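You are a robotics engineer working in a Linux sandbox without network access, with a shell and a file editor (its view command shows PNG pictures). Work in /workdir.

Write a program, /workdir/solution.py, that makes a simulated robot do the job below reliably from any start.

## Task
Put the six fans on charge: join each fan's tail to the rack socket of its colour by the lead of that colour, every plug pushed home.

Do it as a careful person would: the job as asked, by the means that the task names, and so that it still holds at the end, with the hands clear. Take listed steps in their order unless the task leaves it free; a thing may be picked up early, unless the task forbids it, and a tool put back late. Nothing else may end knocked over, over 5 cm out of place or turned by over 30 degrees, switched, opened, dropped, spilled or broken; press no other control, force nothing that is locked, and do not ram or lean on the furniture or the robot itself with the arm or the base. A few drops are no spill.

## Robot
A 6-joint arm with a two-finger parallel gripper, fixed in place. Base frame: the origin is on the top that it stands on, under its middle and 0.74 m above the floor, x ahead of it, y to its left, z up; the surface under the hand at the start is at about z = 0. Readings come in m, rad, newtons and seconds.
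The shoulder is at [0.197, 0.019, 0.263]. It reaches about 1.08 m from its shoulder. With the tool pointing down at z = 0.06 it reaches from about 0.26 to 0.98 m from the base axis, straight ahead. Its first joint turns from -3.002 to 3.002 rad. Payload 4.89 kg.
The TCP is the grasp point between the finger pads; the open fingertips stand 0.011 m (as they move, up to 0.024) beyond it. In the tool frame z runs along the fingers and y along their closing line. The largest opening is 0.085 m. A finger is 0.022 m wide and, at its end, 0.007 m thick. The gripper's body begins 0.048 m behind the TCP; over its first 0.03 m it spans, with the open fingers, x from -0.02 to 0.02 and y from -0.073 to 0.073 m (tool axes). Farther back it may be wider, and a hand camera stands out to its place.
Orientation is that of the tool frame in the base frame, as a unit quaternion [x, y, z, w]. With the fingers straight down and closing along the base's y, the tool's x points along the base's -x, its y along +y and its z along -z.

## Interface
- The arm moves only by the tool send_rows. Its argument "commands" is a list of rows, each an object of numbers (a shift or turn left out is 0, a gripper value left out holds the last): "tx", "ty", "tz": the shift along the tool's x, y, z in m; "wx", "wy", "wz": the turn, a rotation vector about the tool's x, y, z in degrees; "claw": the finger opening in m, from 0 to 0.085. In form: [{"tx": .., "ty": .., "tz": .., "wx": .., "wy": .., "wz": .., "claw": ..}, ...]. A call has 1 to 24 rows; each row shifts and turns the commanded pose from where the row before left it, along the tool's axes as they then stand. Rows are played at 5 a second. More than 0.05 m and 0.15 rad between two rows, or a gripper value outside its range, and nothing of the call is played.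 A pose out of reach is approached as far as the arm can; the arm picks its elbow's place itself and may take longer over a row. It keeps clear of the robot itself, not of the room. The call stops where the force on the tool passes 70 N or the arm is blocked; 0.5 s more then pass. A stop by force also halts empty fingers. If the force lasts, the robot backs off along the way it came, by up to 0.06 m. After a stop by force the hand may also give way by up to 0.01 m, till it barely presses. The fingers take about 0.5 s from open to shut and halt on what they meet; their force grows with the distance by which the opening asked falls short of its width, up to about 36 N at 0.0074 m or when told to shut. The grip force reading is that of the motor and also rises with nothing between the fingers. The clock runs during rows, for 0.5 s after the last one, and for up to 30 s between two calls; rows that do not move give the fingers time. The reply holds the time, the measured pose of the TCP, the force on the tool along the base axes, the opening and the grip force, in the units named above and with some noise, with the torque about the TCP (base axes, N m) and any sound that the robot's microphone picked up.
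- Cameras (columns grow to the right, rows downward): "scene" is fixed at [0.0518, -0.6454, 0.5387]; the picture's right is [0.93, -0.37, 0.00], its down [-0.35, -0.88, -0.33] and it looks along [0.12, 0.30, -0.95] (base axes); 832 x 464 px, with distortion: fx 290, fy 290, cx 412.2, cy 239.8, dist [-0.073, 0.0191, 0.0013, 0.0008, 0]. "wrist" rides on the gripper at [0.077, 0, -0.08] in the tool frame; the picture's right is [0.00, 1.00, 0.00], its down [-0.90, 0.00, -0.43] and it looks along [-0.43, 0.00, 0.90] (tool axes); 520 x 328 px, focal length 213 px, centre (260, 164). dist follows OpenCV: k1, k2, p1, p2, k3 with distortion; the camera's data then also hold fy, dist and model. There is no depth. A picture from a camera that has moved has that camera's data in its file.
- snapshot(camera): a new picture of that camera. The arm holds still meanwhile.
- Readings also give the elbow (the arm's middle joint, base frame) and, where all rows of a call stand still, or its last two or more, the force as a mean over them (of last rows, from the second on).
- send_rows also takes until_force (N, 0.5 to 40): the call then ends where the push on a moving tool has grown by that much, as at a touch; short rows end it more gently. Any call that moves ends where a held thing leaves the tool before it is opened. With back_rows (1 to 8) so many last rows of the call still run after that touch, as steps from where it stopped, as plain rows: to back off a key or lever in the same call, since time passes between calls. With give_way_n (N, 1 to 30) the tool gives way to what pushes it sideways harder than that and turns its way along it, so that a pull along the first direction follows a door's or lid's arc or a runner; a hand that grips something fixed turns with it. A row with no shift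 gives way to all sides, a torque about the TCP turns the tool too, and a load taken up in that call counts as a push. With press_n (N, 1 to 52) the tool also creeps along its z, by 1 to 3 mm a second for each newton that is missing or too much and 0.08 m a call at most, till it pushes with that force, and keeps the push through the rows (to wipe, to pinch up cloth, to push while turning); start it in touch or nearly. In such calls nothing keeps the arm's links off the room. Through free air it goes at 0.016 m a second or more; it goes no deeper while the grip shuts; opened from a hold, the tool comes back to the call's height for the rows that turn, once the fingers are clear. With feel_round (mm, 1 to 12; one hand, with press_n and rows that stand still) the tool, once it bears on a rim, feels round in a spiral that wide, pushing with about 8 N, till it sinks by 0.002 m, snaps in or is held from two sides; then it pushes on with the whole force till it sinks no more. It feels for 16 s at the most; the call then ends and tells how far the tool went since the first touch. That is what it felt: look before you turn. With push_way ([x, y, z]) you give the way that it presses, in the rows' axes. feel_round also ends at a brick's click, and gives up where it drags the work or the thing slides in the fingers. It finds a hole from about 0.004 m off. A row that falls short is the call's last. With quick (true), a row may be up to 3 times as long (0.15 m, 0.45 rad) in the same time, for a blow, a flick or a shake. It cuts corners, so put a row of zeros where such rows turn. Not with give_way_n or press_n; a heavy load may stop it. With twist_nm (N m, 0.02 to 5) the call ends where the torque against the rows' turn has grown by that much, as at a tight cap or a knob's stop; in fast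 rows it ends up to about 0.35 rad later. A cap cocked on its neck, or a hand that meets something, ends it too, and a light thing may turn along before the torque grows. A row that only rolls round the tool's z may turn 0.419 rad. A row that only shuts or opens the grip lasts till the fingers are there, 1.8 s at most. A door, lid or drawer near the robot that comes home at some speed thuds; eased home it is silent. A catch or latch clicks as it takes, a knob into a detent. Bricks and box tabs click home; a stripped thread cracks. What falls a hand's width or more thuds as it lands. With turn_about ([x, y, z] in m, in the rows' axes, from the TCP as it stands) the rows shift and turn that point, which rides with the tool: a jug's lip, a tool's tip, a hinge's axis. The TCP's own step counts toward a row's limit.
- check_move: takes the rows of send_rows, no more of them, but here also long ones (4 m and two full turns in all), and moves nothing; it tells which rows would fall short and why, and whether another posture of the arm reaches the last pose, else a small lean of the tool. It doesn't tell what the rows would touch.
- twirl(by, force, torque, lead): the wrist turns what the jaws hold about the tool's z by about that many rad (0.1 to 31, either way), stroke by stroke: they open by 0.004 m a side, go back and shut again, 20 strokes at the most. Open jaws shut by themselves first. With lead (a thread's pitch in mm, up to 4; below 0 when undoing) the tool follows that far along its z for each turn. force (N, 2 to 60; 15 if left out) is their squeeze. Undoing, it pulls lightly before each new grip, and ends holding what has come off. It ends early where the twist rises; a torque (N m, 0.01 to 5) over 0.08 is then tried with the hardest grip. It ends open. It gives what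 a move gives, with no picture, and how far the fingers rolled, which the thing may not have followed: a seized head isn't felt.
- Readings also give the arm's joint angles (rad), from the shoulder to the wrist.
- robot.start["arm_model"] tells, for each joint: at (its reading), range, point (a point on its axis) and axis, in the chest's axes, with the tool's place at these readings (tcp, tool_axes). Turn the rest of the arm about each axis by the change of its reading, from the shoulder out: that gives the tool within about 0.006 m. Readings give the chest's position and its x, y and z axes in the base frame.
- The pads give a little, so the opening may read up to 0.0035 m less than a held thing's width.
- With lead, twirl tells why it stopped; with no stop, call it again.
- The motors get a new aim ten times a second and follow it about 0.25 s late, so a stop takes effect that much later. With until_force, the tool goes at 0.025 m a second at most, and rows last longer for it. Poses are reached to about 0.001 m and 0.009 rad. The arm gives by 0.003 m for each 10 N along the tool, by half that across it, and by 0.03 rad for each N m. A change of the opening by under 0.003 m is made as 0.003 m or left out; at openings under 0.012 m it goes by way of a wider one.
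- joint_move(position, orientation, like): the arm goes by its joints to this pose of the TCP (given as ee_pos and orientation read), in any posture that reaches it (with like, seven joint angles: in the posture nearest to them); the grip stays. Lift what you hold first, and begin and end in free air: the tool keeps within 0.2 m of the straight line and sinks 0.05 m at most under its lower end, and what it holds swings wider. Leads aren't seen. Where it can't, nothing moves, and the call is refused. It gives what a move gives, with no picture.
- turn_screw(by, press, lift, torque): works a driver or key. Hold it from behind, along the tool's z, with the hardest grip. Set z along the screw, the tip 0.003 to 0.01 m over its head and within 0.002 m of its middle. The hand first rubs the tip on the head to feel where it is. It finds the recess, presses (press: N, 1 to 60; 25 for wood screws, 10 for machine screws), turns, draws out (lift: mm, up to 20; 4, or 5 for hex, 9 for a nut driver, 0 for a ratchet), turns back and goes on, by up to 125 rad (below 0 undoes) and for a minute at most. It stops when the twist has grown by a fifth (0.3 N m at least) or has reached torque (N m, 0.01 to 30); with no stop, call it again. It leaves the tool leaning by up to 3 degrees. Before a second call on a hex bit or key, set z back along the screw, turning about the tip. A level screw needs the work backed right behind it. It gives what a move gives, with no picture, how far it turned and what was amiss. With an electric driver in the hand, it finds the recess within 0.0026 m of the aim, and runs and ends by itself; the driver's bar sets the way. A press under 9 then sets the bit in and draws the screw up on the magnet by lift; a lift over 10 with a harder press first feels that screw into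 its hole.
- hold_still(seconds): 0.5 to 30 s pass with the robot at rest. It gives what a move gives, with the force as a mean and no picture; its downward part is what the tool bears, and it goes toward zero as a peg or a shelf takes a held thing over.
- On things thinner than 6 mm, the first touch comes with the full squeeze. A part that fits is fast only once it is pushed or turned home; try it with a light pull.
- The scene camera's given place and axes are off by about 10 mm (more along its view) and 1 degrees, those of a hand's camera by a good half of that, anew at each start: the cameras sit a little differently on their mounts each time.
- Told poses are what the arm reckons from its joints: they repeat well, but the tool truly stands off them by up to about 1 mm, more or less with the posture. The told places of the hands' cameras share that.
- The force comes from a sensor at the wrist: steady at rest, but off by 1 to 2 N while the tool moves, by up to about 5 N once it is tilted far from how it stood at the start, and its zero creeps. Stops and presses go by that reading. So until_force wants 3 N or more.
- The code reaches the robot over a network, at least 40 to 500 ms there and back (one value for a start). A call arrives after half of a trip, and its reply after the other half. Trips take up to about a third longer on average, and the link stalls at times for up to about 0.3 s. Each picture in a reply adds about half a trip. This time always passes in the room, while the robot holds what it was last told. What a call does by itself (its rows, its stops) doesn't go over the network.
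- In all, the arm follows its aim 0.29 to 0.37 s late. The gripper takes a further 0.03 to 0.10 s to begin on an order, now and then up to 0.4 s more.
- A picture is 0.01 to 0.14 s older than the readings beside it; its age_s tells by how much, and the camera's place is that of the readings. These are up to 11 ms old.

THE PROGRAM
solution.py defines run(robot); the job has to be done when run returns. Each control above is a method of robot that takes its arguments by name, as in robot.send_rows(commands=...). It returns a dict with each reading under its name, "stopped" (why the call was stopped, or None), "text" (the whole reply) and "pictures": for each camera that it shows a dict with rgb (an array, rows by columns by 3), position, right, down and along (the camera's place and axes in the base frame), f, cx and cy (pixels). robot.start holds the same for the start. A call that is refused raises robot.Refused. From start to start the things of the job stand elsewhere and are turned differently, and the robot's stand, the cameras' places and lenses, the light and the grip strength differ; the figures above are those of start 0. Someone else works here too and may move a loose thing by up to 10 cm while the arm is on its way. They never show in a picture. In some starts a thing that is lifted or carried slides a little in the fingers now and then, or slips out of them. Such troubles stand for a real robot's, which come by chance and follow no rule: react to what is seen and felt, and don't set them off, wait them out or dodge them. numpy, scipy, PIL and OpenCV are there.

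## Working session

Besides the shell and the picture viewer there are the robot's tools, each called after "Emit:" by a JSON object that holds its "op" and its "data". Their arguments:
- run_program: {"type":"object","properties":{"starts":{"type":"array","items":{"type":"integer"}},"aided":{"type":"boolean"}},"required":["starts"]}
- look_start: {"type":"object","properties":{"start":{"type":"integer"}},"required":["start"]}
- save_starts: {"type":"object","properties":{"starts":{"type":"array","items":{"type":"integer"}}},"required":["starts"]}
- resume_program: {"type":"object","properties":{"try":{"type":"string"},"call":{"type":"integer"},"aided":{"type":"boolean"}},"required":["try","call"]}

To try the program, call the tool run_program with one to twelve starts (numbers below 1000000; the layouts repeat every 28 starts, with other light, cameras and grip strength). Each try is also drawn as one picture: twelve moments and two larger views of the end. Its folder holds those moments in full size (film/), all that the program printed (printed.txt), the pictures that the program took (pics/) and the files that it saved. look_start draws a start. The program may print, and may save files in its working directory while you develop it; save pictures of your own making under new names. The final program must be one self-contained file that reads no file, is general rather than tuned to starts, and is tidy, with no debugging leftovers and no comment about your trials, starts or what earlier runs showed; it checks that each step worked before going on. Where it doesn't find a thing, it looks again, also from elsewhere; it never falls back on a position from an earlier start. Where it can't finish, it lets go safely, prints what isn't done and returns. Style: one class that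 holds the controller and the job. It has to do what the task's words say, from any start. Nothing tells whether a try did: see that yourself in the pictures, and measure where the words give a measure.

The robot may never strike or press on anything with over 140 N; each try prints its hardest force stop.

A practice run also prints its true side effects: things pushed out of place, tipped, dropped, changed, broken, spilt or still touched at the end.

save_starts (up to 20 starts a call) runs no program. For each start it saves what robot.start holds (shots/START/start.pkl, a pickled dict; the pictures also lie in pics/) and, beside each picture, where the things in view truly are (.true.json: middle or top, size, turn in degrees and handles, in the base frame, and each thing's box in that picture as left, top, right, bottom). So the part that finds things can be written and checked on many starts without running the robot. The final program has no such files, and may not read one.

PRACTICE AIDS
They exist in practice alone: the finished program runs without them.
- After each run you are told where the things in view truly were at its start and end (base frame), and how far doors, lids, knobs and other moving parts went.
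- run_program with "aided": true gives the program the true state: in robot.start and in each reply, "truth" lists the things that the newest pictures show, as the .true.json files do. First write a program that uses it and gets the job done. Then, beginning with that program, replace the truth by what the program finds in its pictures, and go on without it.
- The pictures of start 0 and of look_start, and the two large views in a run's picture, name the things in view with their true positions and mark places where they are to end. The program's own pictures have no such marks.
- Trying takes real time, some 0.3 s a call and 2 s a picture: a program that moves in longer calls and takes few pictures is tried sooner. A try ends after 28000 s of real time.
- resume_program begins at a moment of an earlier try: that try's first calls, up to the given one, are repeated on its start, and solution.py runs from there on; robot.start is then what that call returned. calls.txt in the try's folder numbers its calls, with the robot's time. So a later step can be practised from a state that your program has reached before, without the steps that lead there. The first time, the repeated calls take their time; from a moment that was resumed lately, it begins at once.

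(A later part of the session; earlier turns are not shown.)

```bash
cd /workdir; cat src/a_head.py src/b_motion.py
```

```text
"""Puts six fans on charge: each lead's large plug goes into the rack socket of its
colour and its small plug into the tail of the fan of that colour.

Lengths are in m and angles in rad. The rack frame has its origin on the table under
the middle of the row of sockets, x into the rack's face, y to the left and z up.
"""
from collections import Counter
from types import SimpleNamespace

import cv2
import numpy as np
from scipy.ndimage import gaussian_filter1d
from scipy.optimize import least_squares
from scipy.spatial.transform import Rotation

COLOURS = ("white", "pink", "green", "blue", "yellow", "purple")
UP = np.array([0.0, 0.0, 1.0])

# The rack, in its own frame: a socket and a fan's port for each colour, left to right.
HOLES = {(colour, kind): np.array([0.0, 0.275 - 0.110 * i + aside, height])
         for i, colour in enumerate(COLOURS)
         for kind, aside, height in (("large", 0.0, 0.026), ("small", 0.053, 0.060))}
FAN_TOP = 0.074

# The plugs: half the body's length, width and thickness, and the metal tip's length.
BODY = {"large": np.array([0.0145, 0.0090, 0.0045]), "small": np.array([0.0125, 0.0065, 0.0040])}
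TIP = {"large": 0.010, "small": 0.007}
ROUNDING = 0.0015
# What a plug looks like from above: zones (back, front, inner, outer) and their weights.
PLUG_PATTERN = ((-0.012, 0.012, 0.0, 0.0045, 1.0), (-0.030, -0.016, 0.0, 0.0015, 0.35),
                (-0.028, -0.018, 0.005, 0.010, -0.2), (-0.010, 0.010, 0.012, 0.015, -0.2),
                (0.017, 0.031, 0.0, 0.005, -0.15))
CORNERS = np.array([(x, y, z) for x in (-1, 1) for y in (-1, 1) for z in (-1, 1)], float)
RIMS = {kind: CORNERS * (half - 0.0005) for kind, half in BODY.items()}

# How each colour's tint, log(red / green) + i log(blue / green), differs from the table's.
TINTS = {"white": 0.19 - 0.12j, "pink": 0.45 - 0.04j, "green": -0.23 - 0.38j,
         "blue": -0.18 + 0.15j, "yellow": 0.21 - 0.68j, "purple": 0.40 + 0.25j}
TABLE, OTHER, UNSEEN = 6, 7, 8      # labels besides the colours' numbers

# The map of the table in front of the rack.
CELL = 0.001
MAP = np.stack([*np.meshgrid(np.arange(-0.48, 0.0, CELL), np.arange(-0.56, 0.56, CELL),
                             indexing="ij"), np.full((480, 1120), 0.004)], -1)

# The arm and its hand.
FIRST_JOINT = np.array([0.06, 0.0, 0.263])
WRIST_BEHIND, WRIST_ASIDE, WRIST_LINK = 0.242, 0.133, 0.100
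UPPER_ARM, FOREARM = 0.425, 0.392
SPAN = (0.160, 0.807)      # from the shoulder to the first wrist joint
FOREARM_DIP = 0.45         # the least that the forearm must slope while the wrist is folded
ROLL_RANGE = 3.02          # of the last joint, either way
CAMERA, CAMERA_TILT = np.array([0.077, 0.0, -0.080]), 0.4452
FINGERTIP = 0.0233         # beyond the TCP, when nearly shut
GRIP_BACK = 0.005          # the fingers take a plug this far behind its body's middle
CLEAR = 0.118              # TCP height at which the fingers pass over everything


def turn(vector):
    return Rotation.from_rotvec(vector).as_matrix()


def wrap(angle):
    return (angle + np.pi) % (2 * np.pi) - np.pi


def heading(yaw):
    return np.array([np.cos(yaw), np.sin(yaw), 0.0])


def tool_axes(yaw, lean=0.0):
    """Fingers down, camera looking towards yaw; lean tips the fingers that way."""
    left = heading(yaw + np.pi / 2)
    along = heading(yaw) * np.sin(lean) - UP * np.cos(lean)
    return np.column_stack([np.cross(left, along), left, along])


def yaw_of(axes):
    return np.arctan2(-axes[0, 1], axes[1, 1])


class Trouble(Exception):
    """A step that did not work."""


class FanCharger:
    """The controller and the job."""

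    def __init__(self, robot):
        self.robot = robot
        self.reading = robot.start
        self.aim, self.aim_axes = self.measured()
        self.mount = np.zeros(6)
        self.origin, self.yaw = np.zeros(3), 0.0
        self.holes = {key: place.copy() for key, place in HOLES.items()}
        self.table_tint = -0.19 + 0.15j
        self.home = set()              # (colour, kind) of the plugs that are pushed home
        self.setbacks = Counter()      # failed steps, by (colour, kind)
        self.held = None               # the plug in the fingers, with its pose in the tool frame
        self.chart, self.loose, self.covered = None, {}, set()

    # ------------------------------------------------------------------ motion

    def measured(self):
        return (np.array(self.reading["ee_pos"], float),
                Rotation.from_quat(self.reading["orientation"]).as_matrix())

    def to_base(self, point):
        return self.origin + np.asarray(point, float) @ turn(UP * self.yaw).T

    def to_rack(self, point):
        return (np.asarray(point, float) - self.origin) @ turn(UP * self.yaw)

    def pose(self, point, yaw=0.0, lean=0.0):
        """A pose of the tool in the base frame, from its place in the rack frame."""
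        return self.to_base(point), tool_axes(self.yaw + yaw, lean)

    @property
    def folded(self):
        """Whether the wrist is folded back under the forearm, as it must be near the foot."""
        return self.reading["joint angles"][5] < 0

    def within_reach(self, position, axes, folded=None):
        """The position, moved towards or away from the arm's foot until it is in reach."""
        wrist = position - WRIST_BEHIND * axes[:, 2] - FIRST_JOINT
        if self.folded if folded is None else folded:
            elbow = wrist[2] + FOREARM * np.sin(FOREARM_DIP)
            far = np.hypot(np.sqrt(max(UPPER_ARM ** 2 - elbow ** 2, 0.0)) + FOREARM * np.cos(FOREARM_DIP)
                           - WRIST_LINK, WRIST_ASIDE)
            near = np.interp(position[2], (0.10, 0.15), (0.188, 0.235))
        else:
            near, far = (np.hypot(np.sqrt(max(span ** 2 - wrist[2] ** 2, 0.11 ** 2)) + WRIST_LINK,
                                  WRIST_ASIDE) for span in SPAN)
        radius = np.hypot(*wrist[:2])
        outward = np.array([wrist[0], wrist[1], 0.0]) / radius
        return position + outward * (np.clip(radius, near, far) - radius)

    def roll_joint(self, position, axes, folded=None):
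        """The last joint's angle at a pose with the fingers roughly down."""
        wrist = position - WRIST_BEHIND * axes[:, 2] - FIRST_JOINT
        aside = np.arcsin(min(1.0, WRIST_ASIDE / np.hypot(*wrist[:2])))
        return wrap(np.arctan2(wrist[1], wrist[0]) - aside - yaw_of(axes)
                    + np.pi * (self.folded if folded is None else folded))

    def can_take(self, pose, folded, margin=0.0):
        """Whether the arm, in this posture, can take the pose and roll on by the margin."""
        return (np.linalg.norm(self.within_reach(*pose, folded) - pose[0]) < 1e-4
                and abs(self.roll_joint(*pose, folded)) < ROLL_RANGE - margin)

    def stretched(self, pose, pivot):
        """The pose, tipped outwards about a point of the tool if it is a little too far."""
        position, axes = pose
        outward = np.r_[(position - FIRST_JOINT)[:2], 0.0]
        outward /= np.linalg.norm(outward)
        excess = (position - self.within_reach(position, axes, False)) @ outward
        tipped = turn(np.cross(outward, UP) * np.clip(excess / WRIST_BEHIND, 0.0, 0.16)) @ axes
        return position + (axes - tipped) @ pivot, tipped

    def rows_to(self, poses):
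        """One row for each pose, starting from the present aim."""
        rows, position, axes = [], self.aim, self.aim_axes
        for next_position, next_axes in poses:
            shift = axes.T @ (next_position - position)
            twist = np.degrees(Rotation.from_matrix(axes.T @ next_axes).as_rotvec())
            rows.append(dict(zip(("tx", "ty", "tz", "wx", "wy", "wz"),
                                 map(float, np.r_[shift, twist]))))
            position, axes = next_position, next_axes
        return rows

    def path(self, goals, step, exact):
        """Short steps through the goals, turning the way round that the wrist allows."""
        poses, (position, axes) = [], (self.aim, self.aim_axes)
        for goal, goal_axes in goals:
            if not exact:
                goal = self.within_reach(goal, goal_axes)
            swing = wrap(yaw_of(goal_axes) - yaw_of(axes))
            rolled = self.roll_joint(goal, goal_axes) - self.roll_joint(position, axes)
            if abs(rolled) > 1.0 and abs(rolled + swing) > np.pi:
                swing -= 2 * np.pi * np.sign(swing)
            tilt = Rotation.from_matrix(axes.T @ turn(-UP * swing) @ goal_axes).as_rotvec()
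            count = int(np.ceil(max(np.linalg.norm(goal - position) / step, 1,
                                    (abs(swing) + np.linalg.norm(tilt)) / min(0.14, 4 * step + 0.03))))
            for part in np.arange(1, count + 1) / count:
                between = position + part * (goal - position)
                between_axes = turn(UP * swing * part) @ axes @ turn(tilt * part)
                poses.append((between if exact else self.within_reach(between, between_axes),
                              between_axes))
            position, axes = poses[-1]
        evened, last = [], self.aim
        for position, axes in poses:
            count = int(np.linalg.norm(position - last) / 0.049) + 1
            evened += [(last + (position - last) * (i + 1) / count, axes) for i in range(count)]
            last = position
        return evened

    def move(self, *goals, claw=None, step=0.04, rest=0, exact=False, **options):
        """Moves through the goals; tells whether the tool got there unhindered."""
        poses = self.path(goals, step, exact)
        poses += [poses[-1] if poses else (self.aim, self.aim_axes)] * rest
        for first in range(0, len(poses), 24):
            batch = poses[first:first + 24]
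            rows = self.rows_to(batch)
            if claw is not None:
                rows[0]["claw"] = float(claw)
            self.reading = self.robot.send_rows(commands=rows, **options)
            if not self.follow(batch):
                return False
        return True

    def follow(self, poses):
        """Keeps the aim in step with the robot's after a call; False if it ended early."""
        position, axes = self.measured()
        start, (self.aim, self.aim_axes) = self.aim, poses[-1]

        def lag():
            return position - self.aim, Rotation.from_matrix(self.aim_axes.T @ axes).as_rotvec()

        off, twist = lag()
        if self.reading["stopped"]:
            way = self.aim - start
            straight = np.linalg.norm(twist) < 0.06 and np.linalg.norm(way) > 1e-4
            along = start + way * ((position - start) @ way) / (way @ way) if straight else position
            if straight and np.linalg.norm(along - position) < 0.004:
                self.aim = along
            else:
                self.aim, self.aim_axes = position, axes
            return False
        if np.linalg.norm(self.reading["contact_force"]) > 4.0:
            return True
        if np.linalg.norm(off) > 0.002 or np.linalg.norm(twist) > 0.02:
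            self.reading = self.robot.hold_still(seconds=0.7)
            position, axes = self.measured()
            off, twist = lag()
        trust = 1.0 if np.linalg.norm(off) > 0.002 or np.linalg.norm(twist) > 0.02 else 0.3
        self.aim, self.aim_axes = self.aim + trust * off, self.aim_axes @ turn(trust * twist)
        return np.linalg.norm(off) < 0.008 and np.linalg.norm(twist) < 0.05

    def grip(self, opening):
        self.move(claw=opening, rest=2)
        return self.reading["finger_gap"]

    def fold(self, folded):
        """Folds the wrist back or out again, in free air over the table."""
        if folded == self.folded:
            return
        way = (self.to_base((-0.25, 0.0, 0.0)) - FIRST_JOINT) * (1, 1, 0)
        place = FIRST_JOINT * (1, 1, 0) + 0.34 * way / np.linalg.norm(way) + 0.25 * UP
        roll = np.copysign(np.pi / 2, self.roll_joint(self.aim, self.aim_axes))
        axes = tool_axes(self.roll_joint(place, tool_axes(0.0)) - roll)
        self.travel((place, axes))
        like = np.array(self.reading["joint angles"], float)
        like[4:] = like[4] + (-np.pi if folded else np.pi), -like[5], -like[6]
        try:
            self.reading = self.robot.joint_move(position=place.tolist(), like=like.tolist(),
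                                                 orientation=Rotation.from_matrix(axes).as_quat().tolist())
        except self.robot.Refused as refusal:
            raise Trouble(f"the wrist would not fold: {refusal}") from refusal
        self.aim, self.aim_axes = self.measured()
        if folded != self.folded:
            raise Trouble("the wrist did not fold")

    def travel(self, goal, **options):
        """Goes to a pose in free air, rising first and sinking last."""
        height = max(CLEAR, min(self.aim[2], goal[0][2]))
        goals = [goal]
        if goal[0][2] < height - 0.002:
            goals.insert(0, (np.r_[goal[0][:2], height], goal[1]))
        if self.aim[2] < height - 0.002:
            goals.insert(0, (np.r_[self.aim[:2], height], self.aim_axes))
        return self.move(*goals, **options)

    # ----------------------------------------------------------------- cameras

    def as_view(self, picture, on_hand):
        return SimpleNamespace(
            rgb=picture["rgb"], position=np.array(picture["position"], float),
            axes=np.column_stack([picture["right"], picture["down"], picture["along"]]),
            focal=np.array([picture["f"], picture.get("fy", picture["f"])]),
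            centre=np.array([picture["cx"], picture["cy"]]) - 0.5,
            dist=picture.get("dist"), on_hand=on_hand, gap=self.reading["finger_gap"], seen=None)

    def look(self, camera="wrist"):
        return self.as_view(self.robot.snapshot(camera=camera)["pictures"][camera],
                            camera == "wrist")

    def eye(self, view):
        """A view's true place and axes, with the hand camera's mounting error taken out."""
        if not view.on_hand:
            return view.position, view.axes
        return view.position + view.axes @ self.mount[:3], view.axes @ turn(self.mount[3:])

    def project(self, view, points):
        """Pixels of points given in the base frame; far outside for those out of view."""
        position, axes = self.eye(view)
        local = (points - position) @ axes
        flat = local[..., :2] / np.maximum(local[..., 2:], 1e-3)
        if view.dist is not None:
            k1, k2, p1, p2, k3 = view.dist
            x, y = flat[..., 0], flat[..., 1]
            r2 = np.minimum(x * x + y * y, 3.5)
            radial = 1 + r2 * (k1 + r2 * (k2 + r2 * k3))
            flat = np.stack([x * radial + 2 * p1 * x * y + p2 * (r2 + 2 * x * x),
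                             y * radial + 2 * p2 * x * y + p1 * (r2 + 2 * y * y)], -1)
        return np.where(local[..., 2:] > 0.01, flat * view.focal + view.centre, -1e4)

    def sample(self, view, image, points, outside=0, mode=cv2.INTER_LINEAR):
        """An image of this view, read off at a grid of points in the base frame."""
        pixels = np.clip(self.project(view, points), -1e4, 1e4).astype(np.float32)
        return cv2.remap(image, pixels[..., 0], pixels[..., 1], mode,
                         borderMode=cv2.BORDER_CONSTANT, borderValue=outside)
```

```bash
cd /workdir; cat src/c_rack.py src/d_sight.py
```

```text
    # ---------------------------------------------------------------- the rack

    @staticmethod
    def hue_masks(rgb):
        """Rough masks of the five bright colours, for a first search in the whole room."""
        hue, strength, value = cv2.split(cv2.cvtColor(rgb.astype(np.float32) / 255, cv2.COLOR_RGB2HSV))
        bright = value > 0.42
        return {"pink": bright & ((hue > 315) | (hue < 2)) & (strength > 0.14) & (strength < 0.6),
                "green": bright & (hue > 115) & (hue < 165) & (strength > 0.2),
                "blue": (value > 0.6) & (hue > 200) & (hue < 225) & (strength > 0.42),
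                "yellow": bright & (hue > 40) & (hue < 68) & (strength > 0.3),
                "purple": bright & (hue > 250) & (hue < 300) & (strength > 0.2)}

    def match_fans(self, views):
        """Lays the row of fans over the views: (about how many match, origin, yaw)."""
        cell, count = 0.008, 300
        ticks = (np.arange(count) - count / 2) * cell
        grid = np.stack([*np.meshgrid(ticks, ticks, indexing="ij"), np.full((count, count), FAN_TOP)], -1)
        maps = {}
        for view in views:
            for colour, mask in self.hue_masks(view.rgb).items():
                flat = self.sample(view, cv2.GaussianBlur(mask.astype(np.float32), (0, 0), 1.0), grid)
                maps[colour] = np.maximum(maps.get(colour, 0), cv2.GaussianBlur(flat, (0, 0), 0.7))
        maps = {colour: np.pad(flat, 60) for colour, flat in maps.items()}
        marks = [(depth, 0.0, 0.2) for depth in (0.01, 0.035, 0.075, 0.125, 0.15)]
        marks += [(-0.035, 0.0, -0.15), (0.04, 0.055, -0.3), (0.04, -0.055, -0.3)]
        best = (0.0, None, None)
        for yaw in np.radians(np.arange(0, 360, 2.0)):
            score = np.zeros((count, count), np.float32)
            for colour, flat in maps.items():
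                fan = 0.0
                for depth, aside, weight in marks:
                    spot = depth * heading(yaw) + (HOLES[colour, "small"][1] + aside) * heading(yaw + np.pi / 2)
                    i, j = np.round(spot[:2] / cell).astype(int) + 60
                    fan = fan + weight * flat[i:i + count, j:j + count]
                score += np.minimum(fan / 0.6, 1.0) * 0.8 + fan * 0.2
            i, j = np.unravel_index(score.argmax(), score.shape)
            if score[i, j] > best[0]:
                best = (float(score[i, j]), np.array([ticks[i], ticks[j], 0.0]), yaw)
        return best

    def swing_to(self, position, axes):
        """Goes to a far pose high up, in an arc round the arm's foot."""
        height = max(self.aim[2], position[2])
        start, end = (complex(*(place - FIRST_JOINT)[:2]) for place in (self.aim, position))
        rolls = self.roll_joint(self.aim, self.aim_axes), self.roll_joint(position, axes)
        goals = [(np.r_[self.aim[:2], height], self.aim_axes)]
        for part in np.linspace(0, 1, 7)[1:]:
            spot = np.exp((1 - part) * np.log(start) + part * np.log(end))
            place = np.array([spot.real + FIRST_JOINT[0], spot.imag + FIRST_JOINT[1], height])
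            roll = (1 - part) * rolls[0] + part * rolls[1]
            goals.append((place, tool_axes(self.roll_joint(place, tool_axes(0.0)) - roll)))
        return self.move(*goals, (position, axes))

    def find_rack(self):
        """Finds the rack roughly, and ends looking down on it."""
        views = [self.as_view(picture, name == "wrist")
                 for name, picture in self.robot.start["pictures"].items()]
        rolls = [-2.4, -1.2, 0.0, 1.2, 2.4]
        for _ in range(9):
            score, origin, yaw = self.match_fans(views)
            if score >= 2.0:
                self.origin, self.yaw = origin, yaw
                self.swing_to(*self.pose((-0.09, 0.0, 0.32)))
                views = [self.look(), self.look("scene")]
                score, origin, yaw = self.match_fans(views[:1])
                if score >= 3.0:
                    self.origin, self.yaw = origin, yaw
                    return
                if self.match_fans(views)[0] >= 2.0:
                    continue
            if not rolls:
                break
            place = np.r_[self.aim[:2], 0.42]
            yaw = self.roll_joint(place, tool_axes(0.0)) - rolls.pop()
            self.move((place, self.aim_axes), (place, tool_axes(yaw, 0.3)))
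            views += [self.look(), self.look("scene")]
        raise Trouble("the rack was not found")

    @staticmethod
    def dark_holes(rgb):
        """The middles of small black patches that have a bright surround."""
        value = rgb.max(2).astype(np.float32)
        around = cv2.morphologyEx(value, cv2.MORPH_CLOSE, np.ones((15, 15), np.uint8))
        count, labels, stats, _ = cv2.connectedComponentsWithStats(
            ((value < 0.5 * around) & (around > 70)).astype(np.uint8))
        found = []
        for index in range(1, count):
            left, top, width, height, area = stats[index]
            if (not 12 < area < 500 or min(left, top) < 5
                    or left + width > value.shape[1] - 5 or top + height > value.shape[0] - 5):
                continue
            window = np.s_[top - 4:top + height + 4, left - 4:left + width + 4]
            patch, own = value[window], (labels[window] == index).astype(np.uint8)
            near, inner, outer = (cv2.dilate(own, np.ones((size, size), np.uint8)) > 0 for size in (3, 5, 7))
            surround = patch[outer & ~inner]
            light, dark = np.median(surround), np.percentile(patch[own > 0], 30)
            if np.percentile(surround, 5) < 0.55 * light or dark > 0.36 * light:
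                continue
            weight = np.clip((0.75 * light - patch) / (0.75 * light - dark), 0, 1) * near
            rows, columns = np.indices(patch.shape)
            found.append(np.array([(weight * columns).sum(), (weight * rows).sum()]) / weight.sum()
                         + (left - 4, top - 4))
        return np.array(found).reshape(-1, 2)

    def adjust_rack(self, views, spots):
        """Fits the rack's pose, its holes and the camera's mount to the holes seen."""
        keys = list(HOLES)
        nominal = np.array([HOLES[key] for key in keys])
        start = np.r_[self.origin, self.yaw]

        def apply(values):
            self.mount = values[:6]
            self.origin, self.yaw = start[:3] + values[6:9], start[3] + values[9]
            places = nominal + (values[10:].reshape(-1, 3) if len(values) > 10 else 0.0)
            self.holes = dict(zip(keys, places))
            return [self.project(view, self.to_base(places)) for view in views]

        def misfit(values, pairs, slack):
            pixels = apply(values)
            errors = np.array([pixels[i][hole] - spot for i, hole, spot in pairs]).ravel()
            errors = errors / np.sqrt(1 + np.abs(errors) / slack)
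            doubt = np.r_[[0.006] * 3, [0.012] * 3, 0.1, 0.1, 0.003, 0.3, [0.0004] * (len(values) - 10)]
            return np.r_[errors / 0.3, values / doubt]

        values = np.r_[self.mount, np.zeros(4)]
        for gate, slack in ((35, 3.0), (14, 1.0), (5, 0.5), (2.5, 0.5)):
            pairs = []
            for i, pixels in enumerate(apply(values)):
                for hole, pixel in enumerate(pixels):
                    apart = np.linalg.norm(spots[i] - pixel, axis=1)
                    if len(apart) and apart.min() < gate:
                        pairs.append((i, hole, spots[i][apart.argmin()]))
            if len(pairs) < 20:
                apply(np.zeros(10))
                return False
            if gate < 3:
                values = np.r_[values, np.zeros(nominal.size)]
            values = least_squares(misfit, values, args=(pairs, slack), x_scale=0.001, max_nfev=25).x
        apply(values)
        return len({hole for _, hole, _ in pairs}) >= 9

    def measure_rack(self):
        """Looks at the holes from many sides, which also calibrates the hand camera."""
        stations = [(-0.05, 0.24, 0.12, 0.0, 0.0), (-0.03, 0.17, 0.12, 0.0, 0.6),
                    (-0.03, 0.08, 0.13, -0.6, 0.3), (-0.05, 0.02, 0.12, 0.0, 0.0),
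                    (-0.03, -0.03, 0.13, 0.6, 0.3), (-0.03, -0.15, 0.12, 0.0, 0.6),
                    (-0.05, -0.20, 0.12, 0.0, 0.0), (-0.04, -0.14, 0.13, -0.5, 0.0)]
        views, spots = [], []
        for shift in (0.0, 0.04):
            for x, y, z, yaw, lean in stations:
                goal = self.pose((x - shift / 2, y - shift, z), yaw, lean)
                if abs(self.roll_joint(*goal)) < ROLL_RANGE:
                    self.travel(goal, claw=0.085, rest=1)
                    views.append(self.look())
                    spots.append(self.dark_holes(views[-1].rgb))
            if self.adjust_rack(views, spots):
                return
        raise Trouble("the rack's sockets were not found")

    # ----------------------------------------------------- seeing leads and plugs

    def hand_at(self, view):
        """The tool's place and axes in the rack frame when a hand camera view was taken."""
        cosine, sine = np.cos(CAMERA_TILT), np.sin(CAMERA_TILT)
        axes = view.axes @ np.array([[0, 1, 0], [-cosine, 0, -sine], [-sine, 0, cosine]])
        return self.to_rack(view.position - axes @ CAMERA), turn(-UP * self.yaw) @ axes

    def hand_mask(self, view):
        """The pixels that the fingers and their links cover."""
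        position, axes = self.hand_at(view)
        inner = view.gap / 2
        finger = [(0.0115, inner, 0.0240), (0.0115, inner + 0.009, 0.0240),
                  (0.0115, inner + 0.018, 0.013), (0.0115, inner + 0.019, -0.018), (0.0115, inner, -0.018)]
        links = [(0.015, inner, -0.008), (0.015, inner + 0.039, -0.012),
                 (0.022, inner, -0.055), (0.022, 0.085, -0.055)]
        mask = np.zeros(view.rgb.shape[:2], np.uint8)
        for outline in (finger, links):
            for side in (-1, 1):
                points = np.vstack([np.array(outline) * (face, side, 1) for face in (-1, 1)])
                pixels = self.project(view, self.to_base(position + points @ axes.T))
                cv2.fillConvexPoly(mask, cv2.convexHull(np.round(pixels).astype(np.int32)), 1)
        return mask > 0

    def ground(self, view, height):
        """For each pixel, the point of the rack frame that it shows at this height."""
        position, axes = self.eye(view)
        rows, columns = np.indices(view.rgb.shape[:2])
        flat = (np.stack([columns, rows], -1) - view.centre) / view.focal
        rays = np.dstack([flat, np.ones(rows.shape)]) @ axes.T
        return self.to_rack(position + rays * (height - position[2]) / np.minimum(rays[..., 2:], -0.05))

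    def paint(self, view):
        """Labels a hand camera view's pixels, and rates how much each looks like its lead."""
        if view.seen is not None:
            return view.seen
        logs = np.log(cv2.GaussianBlur(view.rgb.astype(np.float32), (0, 0), 0.6) + 6)
        tint = logs[..., 0] - logs[..., 1] + 1j * (logs[..., 2] - logs[..., 1])
        level = logs.max(2)
        hand = self.hand_mask(view)
        ground = self.ground(view, 0.0)
        rack = np.maximum(ground[..., 0], self.ground(view, FAN_TOP)[..., 0]) > -0.002
        table = (np.abs(tint - self.table_tint) < 0.11) & ~hand & ~rack
        if table.sum() > 20000:
            self.table_tint = np.median(tint[table].real) + 1j * np.median(tint[table].imag)
        tint = tint - self.table_tint
        overall = np.median(level[table]) if table.any() else np.median(level)
        lift = level - overall
        for spread, limit in ((25, 0.45), (7, 0.2)):
            weight = (table & (lift < limit)).astype(np.float32)
            lift = lift - (cv2.GaussianBlur(lift * weight, (0, 0), spread)
                           / (cv2.GaussianBlur(weight, (0, 0), spread) + 0.01))
        likeness = {colour: (tint / own).real - np.maximum(np.abs((tint / own).imag) - 0.3, 0)
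                    for colour, own in TINTS.items()}
        likeness["white"] = np.minimum(lift / 0.65, likeness["white"] * 1.4)
        likeness["blue"] = np.minimum(lift / 1.2 + likeness["blue"] / 2, likeness["blue"] * 2.0)
        # The brightest pixels nearby are the purest: they tell which colour an edge has.
        purity = np.exp(6 * np.clip(lift, 0, 1.2) + 3 * np.minimum(np.abs(tint), 0.5)).astype(np.float32)
        pure = [cv2.GaussianBlur(purity * part.astype(np.float32), (0, 0), 0.9) for part in (tint.real, tint.imag)]
        pure = (pure[0] + 1j * pure[1]) / cv2.GaussianBlur(purity, (0, 0), 0.9)
        nearest = np.argmin([np.abs(pure - own * np.clip((pure / own).real, 0.8, 1.5 if colour != "white" else 1.1))
                             for colour, own in TINTS.items()], axis=0)
        strength = np.choose(nearest, list(likeness.values())).astype(np.float32)
        labels = np.where(strength > 0.45, nearest, np.where(np.abs(tint) < 0.14, TABLE, OTHER))
        labels[hand | rack] = UNSEEN
        view.seen = SimpleNamespace(labels=labels.astype(np.uint8), likeness=likeness,
                                    ground=ground, tint=tint, level=level)
        return view.seen

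    def outline(self, view, kind, place, axes, pixels):
        """How many pixels outside the outline of a plug's body each of these pixels lies."""
        corners = self.project(view, self.to_base(place + (CORNERS * (BODY[kind] - ROUNDING)) @ axes.T))
        edges = corners[[4, 2, 1, 7, 7, 7]] - corners[[0, 0, 0, 3, 5, 6]]
        angles = np.r_[np.arctan2(edges[:, 0], -edges[:, 1]), np.arange(6) * np.pi / 6]
        normals = np.array([np.cos(angles), np.sin(angles)])
        normals = np.hstack([normals, -normals])
        return ((pixels @ normals - (corners @ normals).max(0)).max(1)
                - ROUNDING * self.scale(view, place))

    def scale(self, view, place):
        """Pixels to the metre at a place of the rack frame."""
        position, axes = self.eye(view)
        return view.focal[0] / ((self.to_base(place) - position) @ axes[:, 2])

    def fit_plug(self, view, colour, kind, place, axes, doubt):
        """Fits a plug's body to a view. doubt: of the first guess, along and about its axes."""
        seen, half, doubt = self.paint(view), BODY[kind], np.r_[doubt, 0.3]
        own = COLOURS.index(colour)
        usable = np.isin(seen.labels, (own, TABLE, OTHER))
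        scale = self.scale(view, place)
        middle = self.project(view, self.to_base(place))
        rows, columns = np.nonzero(usable)
        window = np.hypot(columns - middle[0], rows - middle[1]) < 0.03 * scale
        rows, columns = rows[window], columns[window]
        pixels, likeness = np.column_stack([columns, rows]).astype(float), seen.likeness[colour][rows, columns]

        def moved(values):
            return place + axes @ (values * doubt)[:3], axes @ turn((values * doubt)[3:6])

        def misfit(values, band, filled):
            outside = self.outline(view, kind, *moved(values), pixels[band]) - 0.2 - values[6] * doubt[6]
            errors = 0.5 - 0.5 * np.tanh(outside / 1.1) - filled
            return np.r_[errors / np.sqrt(0.06 + 0.12 * np.abs(errors)), values]

        values, result = np.zeros(7), None
        for margin in (0.005, 0.003):
            now, now_axes = moved(values)
            outside = self.outline(view, kind, now, now_axes, pixels) / scale
            core = (outside < 0) & (seen.labels[rows, columns] == own)
            if core.sum() < 8:
                return None
            band = outside < margin
            # The cord, and a white plug's shiny tip, are no part of the outline.
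            for end, width in ((-1, 0.004), (1, 0.7 * half[1] * (colour == "white"))):
                for length in np.arange(0.002, 0.012, 0.002):
                    spot = self.project(view, self.to_base(now + now_axes[:, 0] * end * (half[0] + length)))
                    band &= (np.linalg.norm(pixels - spot, axis=1) >= width * scale) | (outside < -0.002)
            filled = np.clip(likeness[band] / np.median(likeness[core]) * 1.7 - 0.3, 0, 1)
            result = least_squares(misfit, values, args=(band, filled), diff_step=None, max_nfev=12)
            values = result.x
        now, now_axes = moved(values)
        area = 4 * half[0] * half[1] * scale ** 2
        return SimpleNamespace(colour=colour, kind=kind, place=now, axes=now_axes,
                               yaw=np.arctan2(now_axes[1, 0], now_axes[0, 0]),
                               misfit=2 * result.cost / band.sum(), shown=core.sum() / area)

    def likely_plugs(self, view, colour):
        """Places and headings where a thick end of this colour's lead lies on the table."""
        seen, own = self.paint(view), COLOURS.index(colour)
        spots = seen.ground[seen.labels == own][:, :2]
        spots = spots[np.all((spots > MAP[0, 0, :2]) & (spots < MAP[-1, -1, :2]), axis=1)]
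        if len(spots) < 15:
            return []
        low, high = (np.maximum((edge - MAP[0, 0, :2]) / CELL, 0).astype(int)
                     for edge in (spots.min(0) - 0.02, spots.max(0) + 0.02))
        grid = MAP[low[0]:high[0], low[1]:high[1]]
        worth = np.select([seen.labels == own, np.isin(seen.labels, (TABLE, OTHER))], [1.0, 0.0], 0.4)
        flat = self.sample(view, worth.astype(np.float32), self.to_base(grid), outside=0.4)
        offsets = (np.stack(np.indices((65, 65)), -1) - 32) * CELL
        yaws, scores = np.radians(np.arange(0, 360, 10)), []
        for yaw in yaws:
            along, across = offsets @ heading(yaw)[:2], np.abs(offsets @ heading(yaw + np.pi / 2)[:2])
            pattern = 0.0
            for back, front, inner, outer, weight in PLUG_PATTERN:
                zone = (along > back) & (along < front) & (across >= inner) & (across < outer)
                pattern = pattern + weight * zone / zone.sum()
            scores.append(cv2.filter2D(flat, -1, pattern, borderType=cv2.BORDER_REPLICATE))
        best, score, found = np.argmax(scores, axis=0), np.max(scores, axis=0), []
        while len(found) < 4 and score.max() > 0.72:
            cell = np.unravel_index(score.argmax(), score.shape)
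            found.append((grid[cell], yaws[best[cell]], score[cell]))
            score[np.linalg.norm(grid - grid[cell], axis=2) < 0.013] = 0
        return found

    def find_plugs(self, view, colour, kinds=("large", "small")):
        """The best match of each kind among this colour's plugs that lie on the table."""
        matches = []
        for place, yaw, score in self.likely_plugs(view, colour):
            for kind in kinds:
                for roll in (0.0, np.pi / 2):
                    height = BODY[kind][1 if roll else 2]
                    plug = self.fit_plug(view, colour, kind, np.r_[place[:2], height],
                                         turn(UP * yaw) @ turn((roll, 0, 0)),
                                         (0.005, 0.005, 0.001, 0.2, 0.05, 0.3) if not roll else
                                         (0.005, 0.001, 0.005, 0.3, 0.3, 0.05))
                    if plug and plug.shown > 0.35:
                        plug.on_edge, plug.score = bool(roll), score
                        plug.cost = plug.misfit + 0.25 * (1.3 - score) + 0.03 * plug.on_edge
                        matches.append(plug)
        found = {}
        for plug in sorted(matches, key=lambda plug: plug.cost):
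            if plug.kind not in found and all(np.linalg.norm(plug.place - other.place) > 0.012
                                              for other in found.values()):
                found[plug.kind] = plug
        return found

    def body_ends(self, view, plug):
        """The pixels where a held plug's shoulders end, at its back and front; or None."""
        seen, half = self.paint(view), BODY[plug.kind]
        position, axes = self.hand_at(view)
        own = TINTS[plug.colour]
        image = (np.clip((seen.tint / own).real * abs(own) / 0.25, -0.3, 1.6) + 0.8 * seen.level).astype(np.float32)
        along = np.arange(-0.034, 0.034, 0.0002)
        across = np.outer((-1, 1), np.linspace(half[1] - 0.0022, half[1] - 0.0010, 3)).ravel()
        grid = np.stack([*np.meshgrid(along, across), np.zeros((len(across), len(along)))], -1)
        points = self.to_base(position + (plug.place + grid @ plug.axes.T) @ axes.T)
        rise = gaussian_filter1d(self.sample(view, image, points).mean(0), 2.5, order=1) * 8
        back, front = np.meshgrid(along, along, indexing="ij")
        length = 2 * half[0] + 1.2 * half[2]
        score = (np.sqrt(np.maximum(np.outer(rise, np.ones_like(rise)), 0) * np.maximum(-rise, 0))
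                 - 0.1 * ((front - back - length) / 0.005) ** 2 - 0.1 * ((front + back) / 0.02) ** 2)
        if score.max() < 0.15:
            return None
        ends = list(np.unravel_index(score.argmax(), score.shape))
        return self.project(view, points[[1, 4]][:, ends]).reshape(-1, 2)

    def fit_held(self, view, plug, doubt):
        """How a held plug has moved from its supposed pose: (ahead, up, nose down); or None."""
        ends = self.body_ends(view, plug)
        if ends is None:
            return None
        position, axes = self.hand_at(view)

        def misfit(values):
            place, own_axes = self.shifted(plug, values * doubt)
            rims = self.project(view, self.to_base(position + (place + RIMS[plug.kind] @ own_axes.T) @ axes.T))
            rows = ends[:, 1].reshape(2, 2).mean(0)
            return np.r_[(rims[:, 1].min() - rows[0]) / 0.3, (rims[:, 1].max() - rows[1]) / 0.3, values]

        return least_squares(misfit, np.zeros(3)).x * doubt

    @staticmethod
    def shifted(plug, change):
        return plug.place + plug.axes @ (change[0], 0, change[1]), plug.axes @ turn((0, change[2], 0))
```

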